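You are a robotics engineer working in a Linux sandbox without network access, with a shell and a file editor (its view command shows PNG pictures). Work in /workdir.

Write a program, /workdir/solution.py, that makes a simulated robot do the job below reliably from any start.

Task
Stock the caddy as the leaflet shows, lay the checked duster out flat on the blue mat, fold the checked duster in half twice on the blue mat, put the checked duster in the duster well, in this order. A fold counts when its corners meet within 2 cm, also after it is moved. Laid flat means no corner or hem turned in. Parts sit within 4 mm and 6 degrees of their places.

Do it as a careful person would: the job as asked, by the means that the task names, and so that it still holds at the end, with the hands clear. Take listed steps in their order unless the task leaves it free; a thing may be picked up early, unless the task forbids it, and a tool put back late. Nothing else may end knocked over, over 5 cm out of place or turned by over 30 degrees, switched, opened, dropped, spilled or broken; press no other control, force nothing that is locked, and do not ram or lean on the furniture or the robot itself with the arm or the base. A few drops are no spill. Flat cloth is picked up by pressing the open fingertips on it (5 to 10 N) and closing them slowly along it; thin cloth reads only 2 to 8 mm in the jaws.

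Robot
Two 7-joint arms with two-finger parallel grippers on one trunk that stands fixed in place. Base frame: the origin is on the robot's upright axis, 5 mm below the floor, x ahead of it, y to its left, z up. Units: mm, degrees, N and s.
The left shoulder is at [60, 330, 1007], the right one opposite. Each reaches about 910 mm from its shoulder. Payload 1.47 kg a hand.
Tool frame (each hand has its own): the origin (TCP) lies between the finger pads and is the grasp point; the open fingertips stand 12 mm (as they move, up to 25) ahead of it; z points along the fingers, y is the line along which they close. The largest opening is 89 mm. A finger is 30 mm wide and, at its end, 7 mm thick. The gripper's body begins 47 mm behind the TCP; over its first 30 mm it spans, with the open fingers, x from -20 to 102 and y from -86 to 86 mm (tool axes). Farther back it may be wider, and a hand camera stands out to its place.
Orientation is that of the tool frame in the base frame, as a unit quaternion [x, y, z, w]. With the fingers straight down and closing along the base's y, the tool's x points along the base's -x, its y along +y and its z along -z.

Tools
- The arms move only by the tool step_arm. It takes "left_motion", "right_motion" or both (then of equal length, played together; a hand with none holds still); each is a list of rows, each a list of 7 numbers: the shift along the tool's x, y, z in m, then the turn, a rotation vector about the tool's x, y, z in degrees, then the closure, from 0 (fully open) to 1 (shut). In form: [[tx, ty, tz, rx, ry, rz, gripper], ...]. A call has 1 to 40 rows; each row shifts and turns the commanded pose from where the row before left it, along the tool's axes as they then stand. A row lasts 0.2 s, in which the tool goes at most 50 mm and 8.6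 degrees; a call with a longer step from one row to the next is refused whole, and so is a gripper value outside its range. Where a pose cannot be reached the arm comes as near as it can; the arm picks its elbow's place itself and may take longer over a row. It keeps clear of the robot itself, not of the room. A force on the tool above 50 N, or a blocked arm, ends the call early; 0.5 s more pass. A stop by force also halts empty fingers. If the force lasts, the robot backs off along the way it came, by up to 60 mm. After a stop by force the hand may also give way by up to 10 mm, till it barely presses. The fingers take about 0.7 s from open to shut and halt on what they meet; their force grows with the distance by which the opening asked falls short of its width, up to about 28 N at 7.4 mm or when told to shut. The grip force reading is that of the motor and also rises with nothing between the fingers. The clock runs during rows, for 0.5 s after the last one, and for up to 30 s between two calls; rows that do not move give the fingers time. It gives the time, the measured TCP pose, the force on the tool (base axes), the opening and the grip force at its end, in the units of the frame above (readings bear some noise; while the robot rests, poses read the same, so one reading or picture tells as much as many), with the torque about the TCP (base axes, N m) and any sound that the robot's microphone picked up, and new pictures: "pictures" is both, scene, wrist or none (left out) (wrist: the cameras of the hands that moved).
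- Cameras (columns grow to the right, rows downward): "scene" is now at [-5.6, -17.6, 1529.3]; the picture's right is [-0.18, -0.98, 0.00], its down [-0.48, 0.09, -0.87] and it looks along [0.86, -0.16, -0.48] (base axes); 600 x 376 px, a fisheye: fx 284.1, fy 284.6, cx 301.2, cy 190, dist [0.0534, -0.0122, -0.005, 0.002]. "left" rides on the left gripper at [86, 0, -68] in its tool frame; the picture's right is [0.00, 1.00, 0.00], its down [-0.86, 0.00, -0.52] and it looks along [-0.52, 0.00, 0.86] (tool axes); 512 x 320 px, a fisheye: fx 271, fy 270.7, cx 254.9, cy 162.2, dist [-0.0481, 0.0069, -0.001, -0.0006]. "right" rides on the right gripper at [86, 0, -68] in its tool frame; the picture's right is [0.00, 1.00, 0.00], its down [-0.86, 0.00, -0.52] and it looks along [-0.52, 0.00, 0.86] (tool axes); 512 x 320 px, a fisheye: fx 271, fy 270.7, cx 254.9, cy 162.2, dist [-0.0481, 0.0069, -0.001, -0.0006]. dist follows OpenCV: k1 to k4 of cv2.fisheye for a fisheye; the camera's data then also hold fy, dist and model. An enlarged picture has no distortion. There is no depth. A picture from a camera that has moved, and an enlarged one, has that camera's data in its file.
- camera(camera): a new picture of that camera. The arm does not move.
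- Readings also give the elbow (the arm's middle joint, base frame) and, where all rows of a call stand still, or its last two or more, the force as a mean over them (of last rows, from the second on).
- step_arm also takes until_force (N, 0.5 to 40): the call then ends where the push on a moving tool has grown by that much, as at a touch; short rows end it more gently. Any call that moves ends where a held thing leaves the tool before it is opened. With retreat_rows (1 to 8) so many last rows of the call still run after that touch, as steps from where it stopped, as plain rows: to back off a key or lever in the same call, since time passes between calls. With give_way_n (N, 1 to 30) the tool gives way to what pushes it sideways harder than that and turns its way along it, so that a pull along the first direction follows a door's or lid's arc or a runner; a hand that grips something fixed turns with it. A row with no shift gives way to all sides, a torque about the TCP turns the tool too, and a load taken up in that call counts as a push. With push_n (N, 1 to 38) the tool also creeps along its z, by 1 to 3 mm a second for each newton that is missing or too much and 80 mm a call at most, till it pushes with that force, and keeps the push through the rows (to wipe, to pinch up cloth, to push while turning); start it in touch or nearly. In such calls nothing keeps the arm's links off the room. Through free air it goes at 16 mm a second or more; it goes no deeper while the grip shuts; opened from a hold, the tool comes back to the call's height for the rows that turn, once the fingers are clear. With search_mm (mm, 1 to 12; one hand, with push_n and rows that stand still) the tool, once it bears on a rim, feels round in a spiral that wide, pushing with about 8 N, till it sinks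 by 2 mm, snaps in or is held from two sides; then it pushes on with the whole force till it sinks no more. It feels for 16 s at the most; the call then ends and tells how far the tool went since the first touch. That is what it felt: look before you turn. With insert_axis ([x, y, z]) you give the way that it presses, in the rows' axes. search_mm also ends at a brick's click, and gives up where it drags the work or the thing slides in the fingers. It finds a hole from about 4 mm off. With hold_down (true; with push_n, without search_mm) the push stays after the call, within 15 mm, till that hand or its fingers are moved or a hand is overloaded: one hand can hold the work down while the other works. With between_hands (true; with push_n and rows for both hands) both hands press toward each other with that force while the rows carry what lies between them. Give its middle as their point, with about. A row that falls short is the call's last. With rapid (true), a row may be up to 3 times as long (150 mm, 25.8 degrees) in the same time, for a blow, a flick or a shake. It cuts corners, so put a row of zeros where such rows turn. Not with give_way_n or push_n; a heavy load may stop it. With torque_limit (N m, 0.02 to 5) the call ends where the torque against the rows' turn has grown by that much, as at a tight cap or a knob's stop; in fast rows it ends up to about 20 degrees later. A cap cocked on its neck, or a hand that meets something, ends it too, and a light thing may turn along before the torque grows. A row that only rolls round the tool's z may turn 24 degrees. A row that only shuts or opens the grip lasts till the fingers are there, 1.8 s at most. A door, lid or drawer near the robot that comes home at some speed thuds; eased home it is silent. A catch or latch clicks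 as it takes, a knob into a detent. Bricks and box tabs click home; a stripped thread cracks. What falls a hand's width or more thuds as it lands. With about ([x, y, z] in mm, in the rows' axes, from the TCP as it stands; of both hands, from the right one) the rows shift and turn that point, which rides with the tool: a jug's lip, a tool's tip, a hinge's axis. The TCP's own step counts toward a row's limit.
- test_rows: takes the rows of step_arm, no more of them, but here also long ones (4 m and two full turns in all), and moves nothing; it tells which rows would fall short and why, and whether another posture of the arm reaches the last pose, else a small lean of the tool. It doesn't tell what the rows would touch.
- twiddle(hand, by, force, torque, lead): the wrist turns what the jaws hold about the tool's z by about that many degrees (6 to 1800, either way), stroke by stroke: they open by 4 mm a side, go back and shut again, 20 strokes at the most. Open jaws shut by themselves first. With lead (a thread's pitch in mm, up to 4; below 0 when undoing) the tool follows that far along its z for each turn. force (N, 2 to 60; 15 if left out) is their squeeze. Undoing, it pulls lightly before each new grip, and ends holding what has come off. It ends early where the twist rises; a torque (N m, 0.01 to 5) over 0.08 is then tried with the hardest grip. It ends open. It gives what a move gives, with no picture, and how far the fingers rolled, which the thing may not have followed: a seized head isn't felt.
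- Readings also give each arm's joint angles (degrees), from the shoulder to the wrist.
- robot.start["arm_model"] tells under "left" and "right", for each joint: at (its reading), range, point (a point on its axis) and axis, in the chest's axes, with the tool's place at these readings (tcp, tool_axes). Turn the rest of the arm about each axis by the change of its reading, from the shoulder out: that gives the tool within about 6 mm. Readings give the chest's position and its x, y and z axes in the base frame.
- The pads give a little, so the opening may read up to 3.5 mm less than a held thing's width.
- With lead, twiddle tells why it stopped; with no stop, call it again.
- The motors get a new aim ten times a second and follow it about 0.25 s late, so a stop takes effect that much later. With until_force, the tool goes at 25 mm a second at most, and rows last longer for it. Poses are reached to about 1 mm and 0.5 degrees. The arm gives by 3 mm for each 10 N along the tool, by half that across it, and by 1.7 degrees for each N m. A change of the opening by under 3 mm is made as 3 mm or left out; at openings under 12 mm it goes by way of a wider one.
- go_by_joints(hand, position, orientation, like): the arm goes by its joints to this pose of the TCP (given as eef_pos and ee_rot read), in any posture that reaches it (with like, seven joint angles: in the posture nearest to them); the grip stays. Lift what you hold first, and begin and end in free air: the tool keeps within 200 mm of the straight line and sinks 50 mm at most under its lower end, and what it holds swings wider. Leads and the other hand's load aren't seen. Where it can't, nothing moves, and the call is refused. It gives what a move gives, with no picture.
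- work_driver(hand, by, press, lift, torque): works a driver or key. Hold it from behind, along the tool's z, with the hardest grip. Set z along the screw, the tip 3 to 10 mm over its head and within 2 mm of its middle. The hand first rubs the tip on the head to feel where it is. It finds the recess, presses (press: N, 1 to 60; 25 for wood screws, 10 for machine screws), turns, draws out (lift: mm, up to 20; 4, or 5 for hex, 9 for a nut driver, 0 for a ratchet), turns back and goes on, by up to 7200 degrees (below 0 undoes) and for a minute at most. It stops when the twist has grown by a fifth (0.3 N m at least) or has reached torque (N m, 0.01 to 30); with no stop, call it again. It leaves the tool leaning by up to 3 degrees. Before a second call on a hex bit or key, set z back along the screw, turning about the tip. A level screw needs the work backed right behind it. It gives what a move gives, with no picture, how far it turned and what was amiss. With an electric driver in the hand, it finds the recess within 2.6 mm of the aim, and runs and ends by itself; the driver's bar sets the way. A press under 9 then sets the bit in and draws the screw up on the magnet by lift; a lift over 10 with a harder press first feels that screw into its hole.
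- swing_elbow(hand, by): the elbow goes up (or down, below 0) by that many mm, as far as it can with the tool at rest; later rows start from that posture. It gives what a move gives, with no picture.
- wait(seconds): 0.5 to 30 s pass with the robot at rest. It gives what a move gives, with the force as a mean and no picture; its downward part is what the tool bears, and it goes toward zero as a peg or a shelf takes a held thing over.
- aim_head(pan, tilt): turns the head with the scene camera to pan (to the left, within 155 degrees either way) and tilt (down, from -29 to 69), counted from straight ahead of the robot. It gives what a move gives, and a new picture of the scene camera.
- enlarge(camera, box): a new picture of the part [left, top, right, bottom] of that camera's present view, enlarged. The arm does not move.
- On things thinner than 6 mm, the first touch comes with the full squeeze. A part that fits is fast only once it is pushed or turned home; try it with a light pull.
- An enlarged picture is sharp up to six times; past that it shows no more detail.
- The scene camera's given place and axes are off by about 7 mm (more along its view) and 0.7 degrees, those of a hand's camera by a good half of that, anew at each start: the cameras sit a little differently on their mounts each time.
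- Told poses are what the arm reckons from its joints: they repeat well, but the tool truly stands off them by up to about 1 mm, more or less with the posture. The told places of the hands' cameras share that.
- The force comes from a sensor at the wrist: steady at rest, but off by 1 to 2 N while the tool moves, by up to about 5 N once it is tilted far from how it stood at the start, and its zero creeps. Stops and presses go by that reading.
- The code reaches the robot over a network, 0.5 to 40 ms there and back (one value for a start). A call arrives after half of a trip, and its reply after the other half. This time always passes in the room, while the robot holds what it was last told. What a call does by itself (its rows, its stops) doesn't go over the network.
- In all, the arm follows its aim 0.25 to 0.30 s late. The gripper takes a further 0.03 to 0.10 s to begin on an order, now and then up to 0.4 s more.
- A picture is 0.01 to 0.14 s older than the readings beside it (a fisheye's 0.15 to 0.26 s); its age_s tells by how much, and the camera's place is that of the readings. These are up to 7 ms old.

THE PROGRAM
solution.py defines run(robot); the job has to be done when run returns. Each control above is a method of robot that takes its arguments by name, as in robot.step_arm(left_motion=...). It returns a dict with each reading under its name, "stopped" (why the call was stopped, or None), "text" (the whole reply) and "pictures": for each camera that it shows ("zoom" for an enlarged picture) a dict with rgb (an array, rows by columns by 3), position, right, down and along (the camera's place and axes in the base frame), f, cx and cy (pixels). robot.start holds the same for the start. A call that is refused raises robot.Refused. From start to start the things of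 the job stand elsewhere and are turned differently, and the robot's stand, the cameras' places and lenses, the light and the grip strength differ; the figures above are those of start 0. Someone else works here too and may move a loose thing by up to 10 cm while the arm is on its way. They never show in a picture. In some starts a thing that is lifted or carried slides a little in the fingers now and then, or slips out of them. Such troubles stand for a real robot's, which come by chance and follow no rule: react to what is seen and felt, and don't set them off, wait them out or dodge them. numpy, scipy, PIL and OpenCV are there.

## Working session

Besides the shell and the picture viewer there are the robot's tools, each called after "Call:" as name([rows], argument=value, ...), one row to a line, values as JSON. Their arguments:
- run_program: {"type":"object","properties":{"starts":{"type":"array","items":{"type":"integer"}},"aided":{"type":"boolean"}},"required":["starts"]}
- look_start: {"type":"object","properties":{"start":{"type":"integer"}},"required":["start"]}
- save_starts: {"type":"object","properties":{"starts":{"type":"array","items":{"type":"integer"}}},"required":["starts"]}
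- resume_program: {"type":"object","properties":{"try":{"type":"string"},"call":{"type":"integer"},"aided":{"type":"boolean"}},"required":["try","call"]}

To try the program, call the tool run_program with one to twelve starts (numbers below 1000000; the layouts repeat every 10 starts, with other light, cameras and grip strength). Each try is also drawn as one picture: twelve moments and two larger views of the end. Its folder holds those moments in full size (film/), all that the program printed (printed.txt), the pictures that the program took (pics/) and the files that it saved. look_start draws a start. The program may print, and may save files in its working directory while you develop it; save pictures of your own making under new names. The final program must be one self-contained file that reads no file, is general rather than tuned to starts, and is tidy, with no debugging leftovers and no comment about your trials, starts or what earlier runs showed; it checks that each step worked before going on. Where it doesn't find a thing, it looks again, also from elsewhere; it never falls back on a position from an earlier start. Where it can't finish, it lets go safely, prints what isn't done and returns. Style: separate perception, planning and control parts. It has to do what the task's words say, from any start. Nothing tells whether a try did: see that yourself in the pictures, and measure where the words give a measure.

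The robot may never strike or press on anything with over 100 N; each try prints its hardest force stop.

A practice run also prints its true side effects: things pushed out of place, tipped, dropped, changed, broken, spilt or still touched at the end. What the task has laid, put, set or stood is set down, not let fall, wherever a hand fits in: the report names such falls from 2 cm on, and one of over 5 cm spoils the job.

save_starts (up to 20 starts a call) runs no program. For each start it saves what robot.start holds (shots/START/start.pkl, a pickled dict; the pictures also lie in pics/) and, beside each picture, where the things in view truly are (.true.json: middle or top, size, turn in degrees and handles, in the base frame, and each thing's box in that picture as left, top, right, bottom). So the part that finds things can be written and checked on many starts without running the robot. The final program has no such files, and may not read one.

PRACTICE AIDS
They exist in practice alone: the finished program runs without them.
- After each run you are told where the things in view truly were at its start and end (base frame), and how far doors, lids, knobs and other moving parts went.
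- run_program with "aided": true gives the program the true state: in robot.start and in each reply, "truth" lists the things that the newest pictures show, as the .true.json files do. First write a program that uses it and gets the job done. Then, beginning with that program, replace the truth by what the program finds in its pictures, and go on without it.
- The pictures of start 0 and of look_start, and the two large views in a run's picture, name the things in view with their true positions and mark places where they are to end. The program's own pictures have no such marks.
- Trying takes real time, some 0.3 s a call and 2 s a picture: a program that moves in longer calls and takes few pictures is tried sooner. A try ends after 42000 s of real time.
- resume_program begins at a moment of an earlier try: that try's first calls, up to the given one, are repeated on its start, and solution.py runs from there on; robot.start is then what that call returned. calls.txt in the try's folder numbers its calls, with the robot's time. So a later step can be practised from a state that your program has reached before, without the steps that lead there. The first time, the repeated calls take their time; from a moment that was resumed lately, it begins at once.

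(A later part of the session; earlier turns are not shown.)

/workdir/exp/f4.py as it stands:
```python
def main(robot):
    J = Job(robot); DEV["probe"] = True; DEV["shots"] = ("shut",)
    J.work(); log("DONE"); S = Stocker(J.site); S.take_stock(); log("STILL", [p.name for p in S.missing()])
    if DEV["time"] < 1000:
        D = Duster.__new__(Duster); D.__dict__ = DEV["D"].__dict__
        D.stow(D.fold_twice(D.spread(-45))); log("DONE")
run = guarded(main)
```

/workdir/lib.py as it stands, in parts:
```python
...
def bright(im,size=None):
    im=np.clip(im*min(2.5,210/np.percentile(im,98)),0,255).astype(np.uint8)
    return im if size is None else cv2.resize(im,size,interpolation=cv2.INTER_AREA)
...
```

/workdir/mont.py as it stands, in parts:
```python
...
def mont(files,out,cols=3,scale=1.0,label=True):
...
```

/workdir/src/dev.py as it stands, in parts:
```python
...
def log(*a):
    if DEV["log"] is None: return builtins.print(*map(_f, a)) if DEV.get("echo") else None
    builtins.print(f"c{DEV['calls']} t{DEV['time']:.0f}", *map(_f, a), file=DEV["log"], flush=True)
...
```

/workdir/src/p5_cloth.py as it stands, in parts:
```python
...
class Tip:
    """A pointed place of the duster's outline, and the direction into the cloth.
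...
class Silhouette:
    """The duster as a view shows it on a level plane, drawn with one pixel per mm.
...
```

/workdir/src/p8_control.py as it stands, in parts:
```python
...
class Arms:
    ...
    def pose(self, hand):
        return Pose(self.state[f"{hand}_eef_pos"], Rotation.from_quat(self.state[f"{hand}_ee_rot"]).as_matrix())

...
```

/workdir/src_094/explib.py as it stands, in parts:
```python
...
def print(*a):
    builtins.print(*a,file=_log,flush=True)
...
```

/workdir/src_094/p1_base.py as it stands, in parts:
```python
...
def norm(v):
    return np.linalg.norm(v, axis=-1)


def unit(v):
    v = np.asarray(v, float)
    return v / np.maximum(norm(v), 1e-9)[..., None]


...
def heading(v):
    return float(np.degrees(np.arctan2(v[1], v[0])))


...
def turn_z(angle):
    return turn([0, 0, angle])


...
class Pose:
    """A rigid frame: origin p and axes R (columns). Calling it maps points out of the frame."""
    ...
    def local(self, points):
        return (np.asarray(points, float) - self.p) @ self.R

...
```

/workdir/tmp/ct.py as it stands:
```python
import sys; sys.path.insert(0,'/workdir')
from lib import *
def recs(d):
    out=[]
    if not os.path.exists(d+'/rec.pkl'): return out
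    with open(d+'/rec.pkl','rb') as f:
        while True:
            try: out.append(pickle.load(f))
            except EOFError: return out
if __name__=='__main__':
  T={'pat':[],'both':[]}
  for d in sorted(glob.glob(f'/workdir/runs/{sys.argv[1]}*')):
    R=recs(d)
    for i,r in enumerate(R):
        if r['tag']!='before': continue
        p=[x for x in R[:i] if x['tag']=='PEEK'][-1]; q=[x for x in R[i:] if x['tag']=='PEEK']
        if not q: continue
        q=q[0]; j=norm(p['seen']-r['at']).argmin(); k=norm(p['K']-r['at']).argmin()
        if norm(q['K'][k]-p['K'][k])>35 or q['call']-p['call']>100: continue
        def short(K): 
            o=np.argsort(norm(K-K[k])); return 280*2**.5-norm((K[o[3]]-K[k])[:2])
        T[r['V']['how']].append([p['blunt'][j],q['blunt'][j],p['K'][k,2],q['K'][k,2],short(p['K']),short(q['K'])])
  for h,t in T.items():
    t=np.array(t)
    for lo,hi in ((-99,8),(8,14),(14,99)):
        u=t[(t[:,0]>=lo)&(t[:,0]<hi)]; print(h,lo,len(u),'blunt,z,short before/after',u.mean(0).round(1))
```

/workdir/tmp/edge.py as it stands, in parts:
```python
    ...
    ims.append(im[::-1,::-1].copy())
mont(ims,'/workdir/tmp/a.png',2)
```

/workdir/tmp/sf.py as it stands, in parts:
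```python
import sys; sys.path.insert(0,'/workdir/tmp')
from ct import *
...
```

Call:
run_program(starts=[90,91,92,93,94,95,96,97,98,99,101,106], aided=true)

```text
start 90: the program ran to its end; ended at 1185 s after 571 calls; force stops 0; side effects: none; picture: runs/097_start90/film.png
truly, at the start (base frame, mm): chalk carton middle [568.0, 447.0, 799.0], turned -89.0 degrees; chalk carton middle [570.0, 359.0, 799.0], turned -89.0 degrees; chalk carton middle [572.0, 271.0, 799.0], turned -89.0 degrees; chalk carton middle [574.0, 183.0, 799.0], turned -89.0 degrees; board rubber middle [586.0, -2.0, 774.0], turned 9.0 degrees; chalk holder middle [730.0, 17.0, 808.0], turned -89.0 degrees; checked duster middle [722.0, -270.0, 763.0], its own corners [[716.0, -217.0, 746.0], [643.0, -245.0, 762.0], [757.0, -409.0, 746.0], [777.0, -230.0, 748.0]], 25% lying open; blue mat top [723.0, -257.0, 745.0], turned -89.0 degrees; duster well top [747.0, 172.0, 761.0], turned -89.0 degrees
truly, at the end (base frame, mm): chalk carton middle [767.0, 387.0, 804.0], turned -89.0 degrees; chalk carton middle [662.0, 385.0, 804.0], turned -89.0 degrees; chalk carton middle [819.0, 388.0, 804.0], turned -89.0 degrees; chalk carton middle [714.0, 386.0, 804.0], turned -89.0 degrees; board rubber middle [789.0, 311.0, 779.0], turned 91.0 degrees; chalk holder middle [676.0, 308.0, 815.0], turned -59.0 degrees; checked duster middle [763.0, 175.0, 767.0], its own corners [[846.0, 221.0, 769.0], [843.0, 224.0, 768.0], [846.0, 227.0, 770.0], [835.0, 227.0, 776.0]], 26% lying open; blue mat top [723.0, -257.0, 745.0], turned -89.0 degrees; duster well top [747.0, 172.0, 761.0], turned -89.0 degrees

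start 91: the program ran to its end; ended at 1759 s after 864 calls; force stops 0; side effects: none; picture: runs/097_start91/film.png
truly, at the start (base frame, mm): chalk carton middle [597.0, 462.0, 785.0], turned -95.0 degrees; chalk carton middle [589.0, 375.0, 785.0], turned -95.0 degrees; chalk carton middle [581.0, 287.0, 785.0], turned -95.0 degrees; chalk carton middle [573.0, 200.0, 785.0], turned -95.0 degrees; board rubber middle [565.0, 11.0, 761.0], turned 162.0 degrees; chalk holder middle [710.0, 16.0, 795.0], turned -95.0 degrees; checked duster middle [660.0, -279.0, 747.0], its own corners [[650.0, -219.0, 733.0], [578.0, -249.0, 738.0], [689.0, -395.0, 733.0], [711.0, -234.0, 734.0]], 30% lying open; blue mat top [672.0, -255.0, 732.0], turned -95.0 degrees; duster well top [744.0, 169.0, 748.0], turned -95.0 degrees; caddy kit board middle [703.0, 244.0, 749.0], turned -95.0 degrees; blackboard set leaflet middle [950.0, -276.0, 864.0], turned -104.0 degrees
truly, at the end (base frame, mm): chalk carton middle [788.0, 380.0, 790.0], turned -96.0 degrees; chalk carton middle [684.0, 389.0, 790.0], turned -95.0 degrees; chalk carton middle [839.0, 375.0, 790.0], turned -95.0 degrees; chalk carton middle [736.0, 385.0, 790.0], turned -95.0 degrees; board rubber middle [801.0, 302.0, 766.0], turned -96.0 degrees; chalk holder middle [689.0, 311.0, 802.0], turned -79.0 degrees; checked duster middle [764.0, 173.0, 752.0], its own corners [[846.0, 216.0, 759.0], [843.0, 220.0, 749.0], [851.0, 211.0, 753.0], [833.0, 219.0, 760.0]], 24% lying open; blue mat top [672.0, -255.0, 732.0], turned -95.0 degrees; duster well top [744.0, 169.0, 748.0], turned -95.0 degrees; caddy kit board middle [703.0, 244.0, 749.0], turned -95.0 degrees; blackboard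 caddy middle [751.0, 240.0, 760.0], turned -95.0 degrees; school t-shirt middle [985.0, 163.0, 767.0], its own corners (two of the hem, then the upper outer ends) [[906.0, 175.0, 733.0], [983.0, 186.0, 733.0], [993.0, 64.0, 733.0], [932.0, 241.0, 734.0]], the middle of its top edge [1072.0, 102.0, 733.0], 17% lying open

start 92: the program ran to its end; ended at 1707 s after 860 calls; force stops 0; side effects: none; picture: runs/097_start92/film.png
truly, at the start (base frame, mm): chalk carton middle [508.0, 498.0, 799.0], turned -104.0 degrees; chalk carton middle [542.0, 382.0, 799.0], turned -88.0 degrees; chalk carton middle [544.0, 294.0, 799.0], turned -88.0 degrees; chalk carton middle [547.0, 206.0, 799.0], turned -88.0 degrees; board rubber middle [548.0, -2.0, 773.0], turned -35.0 degrees; chalk holder middle [704.0, 40.0, 809.0], turned -88.0 degrees; checked duster middle [769.0, -246.0, 761.0], its own corners [[739.0, -202.0, 747.0], [676.0, -229.0, 758.0], [813.0, -377.0, 747.0], [809.0, -207.0, 748.0]], 30% lying open; blue mat top [699.0, -234.0, 746.0], turned -88.0 degrees; duster well top [720.0, 196.0, 762.0], turned -88.0 degrees; caddy kit board middle [670.0, 265.0, 763.0], turned -88.0 degrees; blackboard caddy middle [718.0, 267.0, 774.0], turned -88.0 degrees
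truly, at the end (base frame, mm): chalk carton middle [739.0, 411.0, 804.0], turned -88.0 degrees; chalk carton middle [635.0, 407.0, 804.0], turned -88.0 degrees; chalk carton middle [791.0, 412.0, 804.0], turned -88.0 degrees; chalk carton middle [687.0, 410.0, 804.0], turned -89.0 degrees; board rubber middle [762.0, 334.0, 780.0], turned -88.0 degrees; chalk holder middle [648.0, 331.0, 816.0], turned -59.0 degrees; checked duster middle [746.0, 182.0, 769.0], its own corners [[812.0, 255.0, 769.0], [823.0, 236.0, 767.0], [815.0, 248.0, 767.0], [805.0, 237.0, 780.0]], 24% lying open; blue mat top [699.0, -234.0, 746.0], turned -88.0 degrees; duster well top [720.0, 196.0, 762.0], turned -88.0 degrees; caddy kit board middle [670.0, 265.0, 763.0], turned -88.0 degrees; blackboard caddy middle [718.0, 267.0, 774.0], turned -88.0 degrees; school t-shirt middle [960.0, 219.0, 781.0], its own corners (two of the hem, then the upper outer ends) [[880.0, 221.0, 748.0], [955.0, 241.0, 747.0], [980.0, 121.0, 747.0], [898.0, 290.0, 749.0]], the middle of its top edge [1054.0, 169.0, 748.0], 17% lying open

start 93: the program ran to its end; ended at 1278 s after 706 calls; force stops 0; side effects: chalk cloth on the floor; picture: runs/097_start93/film.png
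truly, at the start (base frame, mm): chalk carton middle [529.0, 475.0, 798.0], turned -88.0 degrees; chalk carton middle [532.0, 387.0, 798.0], turned -88.0 degrees; chalk carton middle [534.0, 299.0, 798.0], turned -88.0 degrees; chalk carton middle [537.0, 211.0, 798.0], turned -88.0 degrees; board rubber middle [542.0, 24.0, 774.0], turned 115.0 degrees; chalk holder middle [695.0, 46.0, 808.0], turned -88.0 degrees; checked duster middle [754.0, -223.0, 763.0], its own corners [[735.0, -167.0, 745.0], [668.0, -229.0, 761.0], [812.0, -297.0, 745.0], [815.0, -184.0, 745.0]], 24% lying open; blue mat top [691.0, -228.0, 745.0], turned -88.0 degrees; duster well top [711.0, 202.0, 761.0], turned -88.0 degrees
truly, at the end (base frame, mm): chalk carton middle [729.0, 417.0, 803.0], turned -88.0 degrees; chalk carton middle [625.0, 413.0, 803.0], turned -88.0 degrees; chalk carton middle [781.0, 418.0, 803.0], turned -88.0 degrees; chalk carton middle [676.0, 414.0, 803.0], turned -89.0 degrees; board rubber middle [752.0, 340.0, 779.0], turned 91.0 degrees; chalk holder middle [638.0, 337.0, 815.0], turned -57.0 degrees; checked duster middle [463.0, -28.0, 19.0], its own corners [[321.0, -43.0, 6.0], [409.0, -30.0, 5.0], [541.0, 38.0, 8.0], [554.0, 9.0, 5.0]], 27% lying open; blue mat top [691.0, -228.0, 745.0], turned -88.0 degrees; duster well top [711.0, 202.0, 761.0], turned -88.0 degrees
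EXC Trouble('the duster does not lie flat')

start 94: the program ran to its end; ended at 3588 s after 1797 calls; force stops 0; side effects: none; picture: runs/097_start94/film.png
truly, at the start (base frame, mm): chalk carton middle [520.0, 564.0, 801.0], turned 79.0 degrees; chalk carton middle [561.0, 451.0, 801.0], turned -90.0 degrees; chalk carton middle [553.0, 174.0, 801.0], turned 165.0 degrees; chalk carton middle [562.0, 275.0, 801.0], turned -90.0 degrees; board rubber middle [626.0, 75.0, 776.0], turned 177.0 degrees; chalk holder middle [716.0, 105.0, 810.0], turned -90.0 degrees; checked duster middle [763.0, -196.0, 764.0], its own corners [[747.0, -144.0, 748.0], [671.0, -176.0, 763.0], [808.0, -312.0, 748.0], [799.0, -149.0, 753.0]], 29% lying open; blue mat top [705.0, -169.0, 747.0], turned -90.0 degrees; duster well top [735.0, 260.0, 763.0], turned -90.0 degrees
truly, at the end (base frame, mm): chalk carton middle [759.0, 475.0, 806.0], turned 90.0 degrees; chalk carton middle [655.0, 475.0, 806.0], turned -90.0 degrees; chalk carton middle [810.0, 476.0, 806.0], turned -90.0 degrees; chalk carton middle [707.0, 474.0, 806.0], turned -90.0 degrees; board rubber middle [780.0, 398.0, 781.0], turned -90.0 degrees; chalk holder middle [667.0, 397.0, 817.0], turned -75.0 degrees; checked duster middle [758.0, 247.0, 773.0], its own corners [[809.0, 325.0, 771.0], [821.0, 319.0, 779.0], [814.0, 307.0, 784.0], [816.0, 312.0, 784.0]], 25% lying open; blue mat top [705.0, -169.0, 747.0], turned -90.0 degrees; duster well top [735.0, 261.0, 763.0], turned -90.0 degrees

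start 95: the program ran to its end; ended at 1089 s after 536 calls; force stops 0; side effects: none; picture: runs/097_start95/film.png
truly, at the start (base frame, mm): chalk carton middle [503.0, 570.0, 793.0], turned -85.0 degrees; chalk carton middle [510.0, 482.0, 793.0], turned -85.0 degrees; chalk carton middle [518.0, 395.0, 793.0], turned -85.0 degrees; chalk carton middle [525.0, 307.0, 793.0], turned -85.0 degrees; board rubber middle [534.0, 188.0, 768.0], turned 5.0 degrees; chalk holder middle [691.0, 150.0, 802.0], turned -85.0 degrees; checked duster middle [763.0, -131.0, 754.0], its own corners [[708.0, -100.0, 740.0], [682.0, -174.0, 755.0], [863.0, -171.0, 740.0], [773.0, -61.0, 740.0]], 29% lying open; blue mat top [700.0, -124.0, 739.0], turned -85.0 degrees; duster well top [698.0, 306.0, 755.0], turned -85.0 degrees
truly, at the end (base frame, mm): chalk carton middle [706.0, 521.0, 798.0], turned -86.0 degrees; chalk carton middle [602.0, 512.0, 798.0], turned -85.0 degrees; chalk carton middle [758.0, 526.0, 798.0], turned -86.0 degrees; chalk carton middle [654.0, 517.0, 798.0], turned -85.0 degrees; board rubber middle [733.0, 446.0, 773.0], turned 94.0 degrees; chalk holder middle [619.0, 437.0, 809.0], turned -114.0 degrees; checked duster middle [714.0, 299.0, 762.0], its own corners [[779.0, 370.0, 759.0], [781.0, 361.0, 759.0], [778.0, 366.0, 758.0], [774.0, 373.0, 759.0]], 24% lying open; blue mat top [700.0, -124.0, 739.0], turned -85.0 degrees; duster well top [698.0, 306.0, 755.0], turned -85.0 degrees; blackboard caddy middle [693.0, 377.0, 768.0], turned -85.0 degrees; caddy kit board middle [645.0, 373.0, 757.0], turned -85.0 degrees

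start 96: the program ran to its end; ended at 1046 s after 529 calls; force stops 0; side effects: none; picture: runs/097_start96/film.png
truly, at the start (base frame, mm): chalk carton middle [547.0, 401.0, 787.0], turned -88.0 degrees; chalk carton middle [550.0, 313.0, 787.0], turned -88.0 degrees; chalk carton middle [553.0, 225.0, 787.0], turned -88.0 degrees; chalk carton middle [556.0, 137.0, 787.0], turned -88.0 degrees; board rubber middle [547.0, 33.0, 762.0], turned -35.0 degrees; chalk holder middle [715.0, -28.0, 796.0], turned -88.0 degrees; checked duster middle [699.0, -289.0, 749.0], its own corners [[682.0, -230.0, 734.0], [615.0, -273.0, 743.0], [727.0, -416.0, 734.0], [758.0, -246.0, 736.0]], 30% lying open; blue mat top [711.0, -302.0, 733.0], turned -88.0 degrees; duster well top [730.0, 128.0, 749.0], turned -88.0 degrees; caddy kit board middle [679.0, 197.0, 751.0], turned -88.0 degrees; blackboard caddy middle [727.0, 199.0, 762.0], turned -88.0 degrees
truly, at the end (base frame, mm): chalk carton middle [747.0, 343.0, 792.0], turned -88.0 degrees; chalk carton middle [642.0, 338.0, 792.0], turned -88.0 degrees; chalk carton middle [798.0, 345.0, 792.0], turned -88.0 degrees; chalk carton middle [694.0, 340.0, 792.0], turned -88.0 degrees; board rubber middle [770.0, 267.0, 767.0], turned -88.0 degrees; chalk holder middle [657.0, 262.0, 803.0], turned -73.0 degrees; checked duster middle [745.0, 127.0, 753.0], its own corners [[819.0, 186.0, 756.0], [821.0, 185.0, 755.0], [817.0, 182.0, 761.0], [823.0, 184.0, 758.0]], 25% lying open; blue mat top [711.0, -302.0, 733.0], turned -88.0 degrees; duster well top [730.0, 128.0, 749.0], turned -88.0 degrees

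start 97: the program ran to its end; ended at 1800 s after 884 calls; force stops 0; side effects: none; picture: runs/097_start97/film.png
truly, at the start (base frame, mm): chalk carton middle [525.0, 593.0, 785.0], turned -86.0 degrees; chalk carton middle [531.0, 505.0, 785.0], turned -86.0 degrees; chalk carton middle [538.0, 418.0, 785.0], turned -86.0 degrees; chalk carton middle [557.0, 206.0, 785.0], turned 16.0 degrees; board rubber middle [623.0, 126.0, 758.0], turned 132.0 degrees; chalk holder middle [710.0, 172.0, 795.0], turned -86.0 degrees; checked duster middle [705.0, -111.0, 749.0], its own corners [[679.0, -59.0, 733.0], [618.0, -80.0, 740.0], [744.0, -180.0, 733.0], [738.0, -51.0, 739.0]], 26% lying open; blue mat top [719.0, -102.0, 732.0], turned -86.0 degrees; duster well top [719.0, 328.0, 748.0], turned -86.0 degrees; caddy kit board middle [665.0, 395.0, 749.0], turned -86.0 degrees
truly, at the end (base frame, mm): chalk carton middle [727.0, 544.0, 790.0], turned -86.0 degrees; chalk carton middle [623.0, 536.0, 790.0], turned -86.0 degrees; chalk carton middle [779.0, 547.0, 790.0], turned -86.0 degrees; chalk carton middle [675.0, 539.0, 790.0], turned 94.0 degrees; board rubber middle [754.0, 468.0, 766.0], turned 94.0 degrees; chalk holder middle [640.0, 460.0, 802.0], turned -54.0 degrees; checked duster middle [737.0, 316.0, 754.0], its own corners [[805.0, 378.0, 749.0], [809.0, 382.0, 752.0], [807.0, 386.0, 753.0], [806.0, 386.0, 755.0]], 25% lying open; blue mat top [719.0, -102.0, 732.0], turned -86.0 degrees; duster well top [719.0, 328.0, 748.0], turned -86.0 degrees; caddy kit board middle [665.0, 395.0, 749.0], turned -86.0 degrees; blackboard caddy middle [713.0, 399.0, 760.0], turned -86.0 degrees; school t-shirt middle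 [957.0, 363.0, 767.0], its own corners (two of the hem, then the upper outer ends) [[877.0, 361.0, 734.0], [951.0, 385.0, 733.0], [981.0, 266.0, 733.0], [891.0, 431.0, 735.0]], the middle of its top edge [1053.0, 317.0, 733.0], 17% lying open

start 98: the program ran to its end; ended at 1716 s after 814 calls; force stops 0; side effects: none; picture: runs/097_start98/film.png
truly, at the start (base frame, mm): chalk carton middle [549.0, 411.0, 797.0], turned -90.0 degrees; chalk carton middle [549.0, 323.0, 797.0], turned -90.0 degrees; chalk carton middle [548.0, 235.0, 797.0], turned -90.0 degrees; chalk carton middle [617.0, -106.0, 756.0], turned -18.0 degrees; board rubber middle [535.0, 66.0, 773.0], turned -162.0 degrees; chalk holder middle [699.0, -24.0, 807.0], turned -90.0 degrees; checked duster middle [716.0, -341.0, 760.0], its own corners [[682.0, -305.0, 744.0], [632.0, -352.0, 758.0], [804.0, -436.0, 744.0], [738.0, -284.0, 747.0]], 26% lying open; blue mat top [684.0, -298.0, 744.0], turned -90.0 degrees; duster well top [720.0, 131.0, 760.0], turned -90.0 degrees; caddy kit board middle [673.0, 202.0, 761.0], turned -90.0 degrees; blackboard caddy middle [721.0, 202.0, 772.0], turned -90.0 degrees
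truly, at the end (base frame, mm): chalk carton middle [746.0, 345.0, 802.0], turned -90.0 degrees; chalk carton middle [643.0, 345.0, 802.0], turned -91.0 degrees; chalk carton middle [799.0, 344.0, 802.0], turned -90.0 degrees; chalk carton middle [694.0, 345.0, 802.0], turned 90.0 degrees; board rubber middle [767.0, 267.0, 778.0], turned 90.0 degrees; chalk holder middle [653.0, 268.0, 814.0], turned -62.0 degrees; checked duster middle [739.0, 118.0, 765.0], its own corners [[809.0, 175.0, 760.0], [816.0, 177.0, 763.0], [814.0, 179.0, 764.0], [801.0, 175.0, 773.0]], 24% lying open; blue mat top [684.0, -298.0, 744.0], turned -90.0 degrees; duster well top [720.0, 131.0, 760.0], turned -90.0 degrees; caddy kit board middle [673.0, 202.0, 761.0], turned -90.0 degrees; blackboard caddy middle [721.0, 202.0, 772.0], turned -90.0 degrees; school t-shirt middle [961.0, 145.0, 779.0], its own corners (two of the hem, then the upper outer ends) [[881.0, 150.0, 745.0], [957.0, 168.0, 745.0], [977.0, 47.0, 745.0], [901.0, 219.0, 746.0]], the middle of its top edge [1053.0, 92.0, 745.0], 17% lying open

start 99: the program ran to its end; ended at 1025 s after 491 calls; force stops 0; side effects: none; picture: runs/097_start99/film.png
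truly, at the start (base frame, mm): chalk carton middle [485.0, 726.0, 747.0], turned 35.0 degrees; chalk carton middle [528.0, 544.0, 789.0], turned -86.0 degrees; chalk carton middle [535.0, 456.0, 789.0], turned -86.0 degrees; chalk carton middle [541.0, 368.0, 789.0], turned -86.0 degrees; board rubber middle [581.0, 165.0, 762.0], turned 116.0 degrees; chalk holder middle [707.0, 210.0, 798.0], turned -86.0 degrees; checked duster middle [790.0, -103.0, 752.0], its own corners [[773.0, -45.0, 736.0], [697.0, -81.0, 742.0], [850.0, -187.0, 736.0], [838.0, -42.0, 736.0]], 30% lying open; blue mat top [714.0, -64.0, 735.0], turned -86.0 degrees; duster well top [715.0, 366.0, 751.0], turned -86.0 degrees
truly, at the end (base frame, mm): chalk carton middle [723.0, 582.0, 794.0], turned -85.0 degrees; chalk carton middle [619.0, 574.0, 794.0], turned -86.0 degrees; chalk carton middle [775.0, 586.0, 794.0], turned -86.0 degrees; chalk carton middle [671.0, 578.0, 794.0], turned -86.0 degrees; board rubber middle [749.0, 507.0, 769.0], turned 95.0 degrees; chalk holder middle [637.0, 498.0, 805.0], turned -55.0 degrees; checked duster middle [739.0, 357.0, 757.0], its own corners [[796.0, 434.0, 753.0], [798.0, 430.0, 753.0], [805.0, 427.0, 754.0], [795.0, 433.0, 755.0]], 24% lying open; blue mat top [714.0, -64.0, 735.0], turned -86.0 degrees; duster well top [715.0, 367.0, 751.0], turned -86.0 degrees; caddy kit board middle [662.0, 434.0, 753.0], turned -86.0 degrees; blackboard caddy middle [710.0, 437.0, 764.0], turned -86.0 degrees

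start 101: the program ran to its end; ended at 1136 s after 564 calls; force stops 0; side effects: none; picture: runs/097_start101/film.png
truly, at the start (base frame, mm): chalk carton middle [597.0, 462.0, 785.0], turned -95.0 degrees; chalk carton middle [589.0, 375.0, 785.0], turned -95.0 degrees; chalk carton middle [581.0, 287.0, 785.0], turned -95.0 degrees; chalk carton middle [573.0, 200.0, 785.0], turned -95.0 degrees; board rubber middle [565.0, 11.0, 761.0], turned 162.0 degrees; chalk holder middle [710.0, 16.0, 795.0], turned -95.0 degrees; checked duster middle [660.0, -279.0, 747.0], its own corners [[650.0, -219.0, 733.0], [578.0, -249.0, 738.0], [689.0, -395.0, 733.0], [711.0, -234.0, 734.0]], 30% lying open; blue mat top [672.0, -255.0, 732.0], turned -95.0 degrees; duster well top [744.0, 169.0, 748.0], turned -95.0 degrees; caddy kit board middle [703.0, 244.0, 749.0], turned -95.0 degrees; blackboard caddy middle [750.0, 240.0, 760.0], turned -95.0 degrees
truly, at the end (base frame, mm): chalk carton middle [788.0, 380.0, 790.0], turned -96.0 degrees; chalk carton middle [685.0, 389.0, 790.0], turned -95.0 degrees; chalk carton middle [840.0, 375.0, 790.0], turned -95.0 degrees; chalk carton middle [736.0, 385.0, 790.0], turned -95.0 degrees; board rubber middle [801.0, 302.0, 766.0], turned -95.0 degrees; chalk holder middle [689.0, 311.0, 802.0], turned -79.0 degrees; checked duster middle [764.0, 159.0, 753.0], its own corners [[834.0, 218.0, 749.0], [835.0, 220.0, 753.0], [836.0, 222.0, 751.0], [839.0, 218.0, 749.0]], 24% lying open; blue mat top [672.0, -255.0, 732.0], turned -95.0 degrees; duster well top [744.0, 169.0, 748.0], turned -95.0 degrees

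start 106: the program ran to its end; ended at 1112 s after 520 calls; force stops 0; side effects: none; picture: runs/097_start106/film.png
truly, at the start (base frame, mm): chalk carton middle [547.0, 401.0, 787.0], turned -88.0 degrees; chalk carton middle [550.0, 313.0, 787.0], turned -88.0 degrees; chalk carton middle [553.0, 225.0, 787.0], turned -88.0 degrees; chalk carton middle [556.0, 137.0, 787.0], turned -88.0 degrees; board rubber middle [547.0, 33.0, 762.0], turned -35.0 degrees; chalk holder middle [715.0, -28.0, 796.0], turned -88.0 degrees; checked duster middle [699.0, -289.0, 749.0], its own corners [[682.0, -230.0, 734.0], [615.0, -273.0, 743.0], [727.0, -416.0, 734.0], [758.0, -246.0, 736.0]], 30% lying open; blue mat top [711.0, -302.0, 733.0], turned -88.0 degrees; duster well top [730.0, 128.0, 749.0], turned -88.0 degrees; caddy kit board middle [679.0, 197.0, 751.0], turned -88.0 degrees; blackboard caddy middle [727.0, 199.0, 762.0], turned -88.0 degrees
truly, at the end (base frame, mm): chalk carton middle [746.0, 343.0, 792.0], turned -88.0 degrees; chalk carton middle [642.0, 339.0, 792.0], turned -88.0 degrees; chalk carton middle [798.0, 345.0, 792.0], turned -88.0 degrees; chalk carton middle [694.0, 341.0, 792.0], turned -88.0 degrees; board rubber middle [769.0, 266.0, 767.0], turned -88.0 degrees; chalk holder middle [657.0, 262.0, 803.0], turned -74.0 degrees; checked duster middle [751.0, 115.0, 755.0], its own corners [[805.0, 190.0, 751.0], [811.0, 189.0, 752.0], [817.0, 186.0, 751.0], [816.0, 185.0, 750.0]], 24% lying open; blue mat top [711.0, -302.0, 733.0], turned -88.0 degrees; duster well top [730.0, 128.0, 749.0], turned -88.0 degrees
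```

```bash
cd /workdir; cp -r src src_097; cat > res.sh <<'E'
#!/bin/bash
for d in /workdir/runs/$1*; do echo -n "${d##*start}: "; grep -E "RESULT|TROUBLE|STOPPED|FLAT|STILL|STOCKED|DONE|Error|CHECK" $d/log.txt | sed -E 's/<run_path>.Trouble: //; s/^c([0-9]+) t[0-9]+ (FLAT|STOCKED|DONE)/\2@\1/; s/^c[0-9]+ t[0-9]+ RESULT ([A-Z0-9]+) ([0-9]+).*/\1=\2/; s/ t[0-9]+ +/ /; s/TURNED/T/; s/READY/R/; s/PROBED/P/; s/TROUBLE/!/; s/STOPPED: stopped in row [0-9]+/STOP/' | cut -c1-56 | tr '\n' ' '; echo; done
E
chmod +x res.sh; ./res.sh 097; python3 tmp/sf.py 097
```

```text
101: STOCKED@126 FLAT@391 F1=11 T=10 F2=12 R=12 P=14 WELL=6 DONE@562 c564 STILL [] 
106: STOCKED@127 FLAT@346 F1=16 T=15 F2=18 R=18 P=19 WELL=13 DONE@518 c520 STILL [] 
90: STOCKED@145 FLAT@399 F1=12 T=12 F2=9 R=8 P=10 WELL=14 DONE@569 c571 STILL [] 
91: c100 ! the board rubber is not between the fingers STOCKED@137 FLAT@279 F1=12 T=11 F2=11 R=10 P=10 WELL=11 DONE@449 c452 STILL [] FLAT@694 F1=15 T=15 F2=17 R=15 P=13 WELL=21 DONE@864 
92: STOCKED@129 c227 ! the duster has been moved FLAT@291 F1=26 T=26 F2=29 R=29 P=27 WELL=25 DONE@462 c464 STILL [] FLAT@689 F1=13 T=14 F2=19 R=20 P=20 WELL=22 DONE@860 
93: STOCKED@127 c241 ! the duster has been moved FLAT@305 F1=10 T=11 c368 !! the duster's corners could not be taken c562 STOP (right hand): the held thing left the tool; th c562 ! a move was stopped in row 8 (right hand): the hel c572 ! the duster was not found c577 ! the duster was not found c582 ! the duster was not found c583 !! the duster does not lie flat c588 ! the duster was not found c593 ! the duster was not found c598 ! the duster was not found c603 ! the duster was not found c608 ! the duster was not found c613 ! the duster was not found c618 ! the duster was not found c623 ! the duster was not found c628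 ! the duster was not found c633 ! the duster was not found c638 ! the duster was not found c643 ! the duster was not found c644 !! the duster does not lie flat c649 ! the duster was not found c654 ! the duster was not found c659 ! the duster was not found c664 ! the duster was not found c669 ! the duster was not found c674 ! the duster was not found c679 ! the duster was not found c684 ! the duster was not found c689 ! the duster was not found c694 ! the duster was not found c699 ! the duster was not found c704 ! the duster was not found c705 !! the duster does not lie flat     J.work(); log("DONE"); S = Stocker(J.site); S.take_s 
94: STOCKED@128 c230 STOP (right hand): the held thing left the tool; th c230 ! a move was stopped in row 19 (right hand): the he c507 ! the duster has been moved c655 !! the duster does not lie flat FLAT@719 F1=21 T=21 c793 ! the duster has been moved F2=30 R=32 P=34 WELL=48 c918 !! the duster does not lie folded in the well c954 ! the duster has been moved FLAT@1086 F1=18 T=18 F2=38 R=38 P=39 c1258 ! the fingers did not catch the hem c1307 ! the fingers did not catch the hem c1356 ! the fingers did not catch the hem c1369 !! the duster's corners could not be taken c1383 ! the hands cannot get there c1401 ! the hands cannot get there c1522 ! the duster has been moved c1526 ! the hands cannot get there FLAT@1623 F1=15 T=15 F2=24 R=21 P=26 WELL=23 DONE@1794 c1797 STILL [] 
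95: STOCKED@121 FLAT@362 F1=9 T=9 F2=12 R=12 P=16 WELL=14 DONE@533 c536 STILL [] 
96: STOCKED@124 FLAT@356 F1=7 T=7 F2=12 R=11 P=10 WELL=8 DONE@526 c529 STILL [] 
97: STOCKED@132 c223 ! the duster has been moved FLAT@273 F1=14 T=15 F2=12 R=12 P=14 WELL=16 DONE@444 c447 STILL [] FLAT@714 F1=13 T=13 F2=16 R=15 P=17 WELL=10 DONE@884 
98: c137 STOP (left hand): the held thing left the tool; the c137 ! a move was stopped in row 10 (left hand): the hel STOCKED@174 FLAT@288 F1=14 T=13 F2=15 R=14 P=16 WELL=11 DONE@459 c461 STILL [] FLAT@644 F1=17 T=18 F2=17 R=18 P=16 WELL=18 DONE@814 
99: STOCKED@146 FLAT@318 F1=5 T=4 F2=10 R=9 P=8 WELL=12 DONE@488 c491 STILL [] 
101 F1 96 1.5 1.5 peek 5,-3 2,-2 |jaw -9,-10 -9,2 |rel 12,4 8,-8 |trk 4,4 5,1 |moved 2,0 0,-1 |aimed 1,2 5,-5 |ERR -2,-8,4 -1,-11,-1
106 F1 89 1.9 1.6 peek 1,0 6,4 |jaw -9,-8 -4,9 |rel 11,8 5,-12 |trk -1,10 10,0 |moved 4,4 0,0 |aimed 5,12 1,-10 |ERR 4,-4,-4 -9,-13,-1
90 F1 100 1.6 1.6 peek 6,-5 -1,2 |jaw -10,-10 -3,5 |rel 14,4 10,-1 |trk -1,11 3,-5 |moved -1,0 4,-2 |aimed 5,14 1,-11 |ERR 11,-4,3 1,0,2
91 F1 76 1.8 2.1 peek 4,2 3,1 |jaw -15,-8 -3,6 |rel 18,11 6,-7 |trk 5,-2 2,-2 |moved 0,0 0,0 |aimed 8,6 -2,3 |ERR 5,11,0 -1,6,4
91 F1 165 2.1 2.1 peek 2,3 -8,-1 |jaw -7,-5 3,7 |rel 9,5 1,-3 |trk 7,-1 4,-5 |moved 2,-1 2,0 |aimed 7,1 -1,5 |ERR -1,2,0 -1,14,-4
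92 F1 80 1.9 1.9 peek 2,2 -3,-3 |jaw -7,-3 -15,7 |rel 13,6 18,-8 |trk -6,7 6,-3 |moved -7,-2 6,-3 |aimed 7,12 -1,-7 |ERR 24,8,2 -6,0,0
92 F1 166 1.6 1.6 peek 3,2 -1,-9 |jaw -11,-5 -20,1 |rel 13,7 19,-13 |trk 4,7 8,-1 |moved -2,0 3,0 |aimed 5,1 1,3 |ERR 5,-5,0 -10,-7,-4
93 F1 80 1.7 1.7 peek -2,2 7,4 |jaw -9,-1 -14,0 |rel 19,3 13,1 |trk 6,-1 7,-6 |moved 5,0 -1,-2 |aimed 3,7 3,-8 |ERR 3,10,0 -5,0,9
94 F1 159 1.5 1.5 peek 0,-1 -1,2 |jaw -9,-2 0,5 |rel 11,6 0,0 |trk 8,-9 0,-10 |moved 3,2 -1,1 |aimed 2,2 4,-4 |ERR -5,11,6 3,10,18
94 F1 238 1.9 1.9 peek 1,-4 4,10 |jaw -9,-7 -7,4 |rel 14,5 9,-7 |trk 1,11 0,2 |moved -1,1 3,-1 |aimed 10,5 -4,8 |ERR 15,-10,-2 -5,4,10
94 F1 351 1.5 1.5 peek -1,2 6,-6 |jaw -8,-2 -6,-2 |rel 12,6 10,-9 |trk 5,4 3,-9 |moved 1,0 3,0 |aimed -3,-5 9,-5 |ERR -6,-8,0 7,-6,12
95 F1 85 1.7 2.0 peek 2,1 -3,-3 |jaw -8,-4 1,3 |rel 12,8 4,-6 |trk 11,1 12,2 |moved 1,2 4,-1 |aimed 3,4 3,-2 |ERR -5,3,-3 -7,-5,-1
96 F1 89 1.5 2.1 peek 1,2 2,2 |jaw -11,-6 -3,6 |rel 14,9 7,-1 |trk 2,-1 4,-4 |moved 0,0 1,-1 |aimed 3,4 3,-5 |ERR 3,6,2 3,5,1
97 F1 75 1.6 2.0 peek 2,2 1,6 |jaw -16,-7 3,11 |rel 18,5 1,-4 |trk 5,-4 1,0 |moved 2,1 1,-1 |aimed 2,-2 4,-1 |ERR -2,-1,4 6,9,10
97 F1 169 2.0 1.6 peek 2,2 3,-2 |jaw -12,-5 -4,2 |rel 11,6 13,-3 |trk 3,2 14,2 |moved 0,1 3,0 |aimed -1,-1 7,-7 |ERR -4,-4,2 -2,-10,9
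98 F1 82 1.6 1.6 peek 2,1 3,4 |jaw -13,-5 -15,8 |rel 12,9 10,-8 |trk 3,3 6,3 |moved 1,1 0,0 |aimed 1,5 6,-10 |ERR -4,5,7 -6,-10,7
98 F1 160 2.0 2.0 peek 3,1 0,2 |jaw -12,-6 -11,6 |rel 8,11 11,-10 |trk -6,-5 4,2 |moved 1,0 0,0 |aimed 4,6 2,-5 |ERR 5,16,5 -3,-11,7
99 F1 84 1.9 1.9 peek 4,-3 -1,-1 |jaw -2,-7 0,4 |rel 4,4 1,-7 |trk 6,5 4,-5 |moved 1,1 4,-3 |aimed 3,5 3,-4 |ERR -2,-4,-1 -3,2,1
   peek 2,2,-5 1,1,-4 +- 2,1,2 3,4,8;   jaw -9,-6,16 -4,5,16 +- 3,3,1 6,3,3;   rel 12,6,-25 8,-7,-24 +- 2,3,7 6,4,4;   trk 4,2,7 4,-2,6 +- 3,6,8 3,5,7;   moved 1,0,0 1,-1,-1 +- 2,1,1 2,1,1;   aimed 3,4,0 3,-5,0 +- 3,4,0 3,4,0;   ERR 1,1,1 -2,0,3 +- 6,8,3 5,9,6;
101 F2 111 2.5 2.9 peek -1,0 8,-1 |jaw -8,-7 -26,-8 |rel 8,6 18,14 |trk -8,2 2,2 |moved 1,2 0,2 |aimed 2,1 2,1 |ERR 11,-5,-1 -7,1,6
106 F2 104 2.6 2.6 peek -1,0 6,3 |jaw -9,-4 -23,-3 |rel 12,4 19,10 |trk -8,10 4,0 |moved -1,0 0,0 |aimed 3,2 3,2 |ERR 15,-11,-3 -5,6,4
90 F2 115 2.4 2.8 peek -4,-10 -1,0 |jaw 4,-8 -14,-1 |rel 5,7 20,6 |trk 2,2 3,2 |moved 5,-1 4,-1 |aimed 3,0 3,0 |ERR 7,-4,1 4,3,3
91 F2 91 2.4 2.8 peek -1,1 9,-3 |jaw -15,-5 -13,-11 |rel 19,8 15,8 |trk -2,-1 5,-1 |moved 0,1 0,1 |aimed 3,1 3,1 |ERR 11,3,0 1,-3,4
91 F2 180 2.8 3.5 peek 5,-1 7,2 |jaw -13,-6 -12,-5 |rel 13,7 15,4 |trk -12,1 3,1 |moved 5,3 4,1 |aimed 3,1 3,1 |ERR 11,-3,9 -1,-3,5
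92 F2 95 2.5 3.1 peek -1,-1 7,-24 |jaw -15,-2 -11,-28 |rel 19,5 5,5 |trk -2,2 0,8 |moved -7,1 -4,2 |aimed 7,5 7,5 |ERR 16,6,7 2,-27,6
92 F2 181 2.5 2.8 peek -1,1 5,7 |jaw -6,-4 -22,0 |rel 11,3 21,6 |trk 2,4 10,-7 |moved 3,-2 6,-1 |aimed 4,1 4,1 |ERR 5,-4,0 -12,13,6
94 F2 180 3.0 2.2 peek 1,1 10,5 |jaw -12,6 -16,4 |rel 16,5 -5,19 |trk 2,-4 14,-5 |moved 10,8 1,6 |aimed 3,-1 3,-1 |ERR 5,3,4 -23,18,6
94 F2 253 2.2 3.0 peek -9,-14 0,2 |jaw 6,-10 -23,-1 |rel 11,-19 33,-14 |trk 0,-4 5,1 |moved 3,0 3,2 |aimed 2,-1 2,-1 |ERR 17,-29,-8 5,-22,5
94 F2 366 2.2 2.2 peek -2,0 7,-6 |jaw 0,-1 -15,-4 |rel 12,-5 20,2 |trk -4,-3 0,5 |moved -3,6 7,-5 |aimed 4,0 4,0 |ERR 17,-12,11 -4,-5,1
95 F2 100 2.8 3.6 peek -4,-4 0,2 |jaw -13,-6 -9,-2 |rel 18,8 11,8 |trk 2,2 6,-6 |moved 4,3 4,3 |aimed 4,1 4,1 |ERR 3,-1,1 -4,11,2
96 F2 104 2.5 2.9 peek 1,0 6,-3 |jaw -5,-5 -2,-11 |rel 15,0 8,0 |trk -1,2 5,-1 |moved 6,-4 5,-2 |aimed 5,2 5,2 |ERR 9,-3,1 1,-8,6
97 F2 90 2.3 2.9 peek 4,5 2,4 |jaw -2,-2 -9,-3 |rel 4,7 8,7 |trk 2,0 12,-5 |moved 4,3 0,1 |aimed 3,0 3,0 |ERR 1,0,4 -8,8,5
97 F2 184 2.3 2.9 peek -2,1 2,-2 |jaw -3,-3 -14,-4 |rel 11,9 14,14 |trk -4,3 5,2 |moved 0,3 1,5 |aimed 3,0 3,0 |ERR 16,-1,2 -2,2,1
98 F2 97 2.8 2.8 peek 0,2 7,6 |jaw -12,-4 -10,-3 |rel 14,8 12,4 |trk -4,9 5,3 |moved 0,-1 1,2 |aimed 4,2 4,2 |ERR 11,-2,5 1,-2,6
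98 F2 175 2.4 2.8 peek -1,1 16,-3 |jaw -10,-4 -17,-14 |rel 14,8 8,9 |trk -5,5 6,2 |moved -1,2 0,3 |aimed 5,2 5,2 |ERR 14,-1,7 -11,-8,8
99 F2 99 2.6 3.2 peek -1,0 3,0 |jaw -3,-2 -14,0 |rel 8,5 12,10 |trk 3,0 6,0 |moved -1,5 0,3 |aimed 4,2 4,2 |ERR 7,-3,0 -5,5,2
   peek -1,0,1 6,0,0 +- 1,1,6 3,4,10;   jaw -8,-4,19 -14,-3,19 +- 7,3,1 5,3,3;   rel 12,6,-27 14,7,-27 +- 4,3,4 9,4,6;   trk -2,2,6 5,1,7 +- 5,3,4 2,3,5;   moved 1,2,-2 1,2,-2 +- 3,3,3 2,1,3;   aimed 3,1,0 3,1,0 +- 1,1,0 1,1,0;   ERR 11,-3,1 -4,1,5 +- 6,3,4 7,9,1;
```

```bash
cd /workdir && cat > tmp/pk2.py <<'E'
import sys; sys.path.insert(0,'/workdir/tmp')
from sf import *
D=[]
for d in sorted(glob.glob('/workdir/runs/09[047]*')):
    run=os.path.basename(d); R=recs(d); last=[]
    for fl in R:
        if fl['tag']!='PEEK' or 'quad' not in fl and run[:3]!='090': continue
        v0=lv(run,fl['n']); M=v0.mat; Q=M(fl.get('quad',fl['seen']))
        tips=[Tip(q, unit(unit(a - q) + unit(b - q))) for q, a, b in zip(Q, np.roll(Q, 1, 0), np.roll(Q, -1, 0))]
        for k in range(4):
            i=norm(fl['K']-fl['seen'][k]).argmin(); K=fl['K'][i]
            if any(norm(K-l)<1 for l in last) or fl['blunt'][k]>20: continue
            last.append(K)
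            v=lv(run,fl['n']-3+k); P=Pose(M(fl['seen'][k]),turn_z(heading(tips[k].inward)))
            S=Silhouette(v,P*Pose([35,0,0]),(60,80),least_light=.4,near=P([8,0,0]))
            D.append(dict(run=run,i=i,k=k,K=P.local(M(K)),quad=P.local(Q[k]),hasquad='quad' in fl,blunt=fl['blunt'][k],mask=S.mask,rgb=bright(S.rgb),cam=P.local(v.pose.p)))
pickle.dump(D,open('/workdir/tmp/tips.pkl','wb')); print(len(D))
B=[d for d in D if d['blunt']>8][::4][:60]; ims=[]
for d in B:
    im=cv2.resize(d['rgb'][5:65,50:110],None,fx=2,fy=2); cv2.circle(im,(int(2*(30+d['K'][1])),int(2*(20+d['K'][0]))),2,(0,255,0),-1); cv2.circle(im,(60,40),2,(255,0,255),-1); cv2.putText(im,f"{d['i']} z{d['K'][2]:.0f}",(2,10),0,.4,(255,255,255)); ims.append(im)
mont(ims,'/workdir/tmp/a.png',10)
E
python3 tmp/pk2.py
```

```text
506
```

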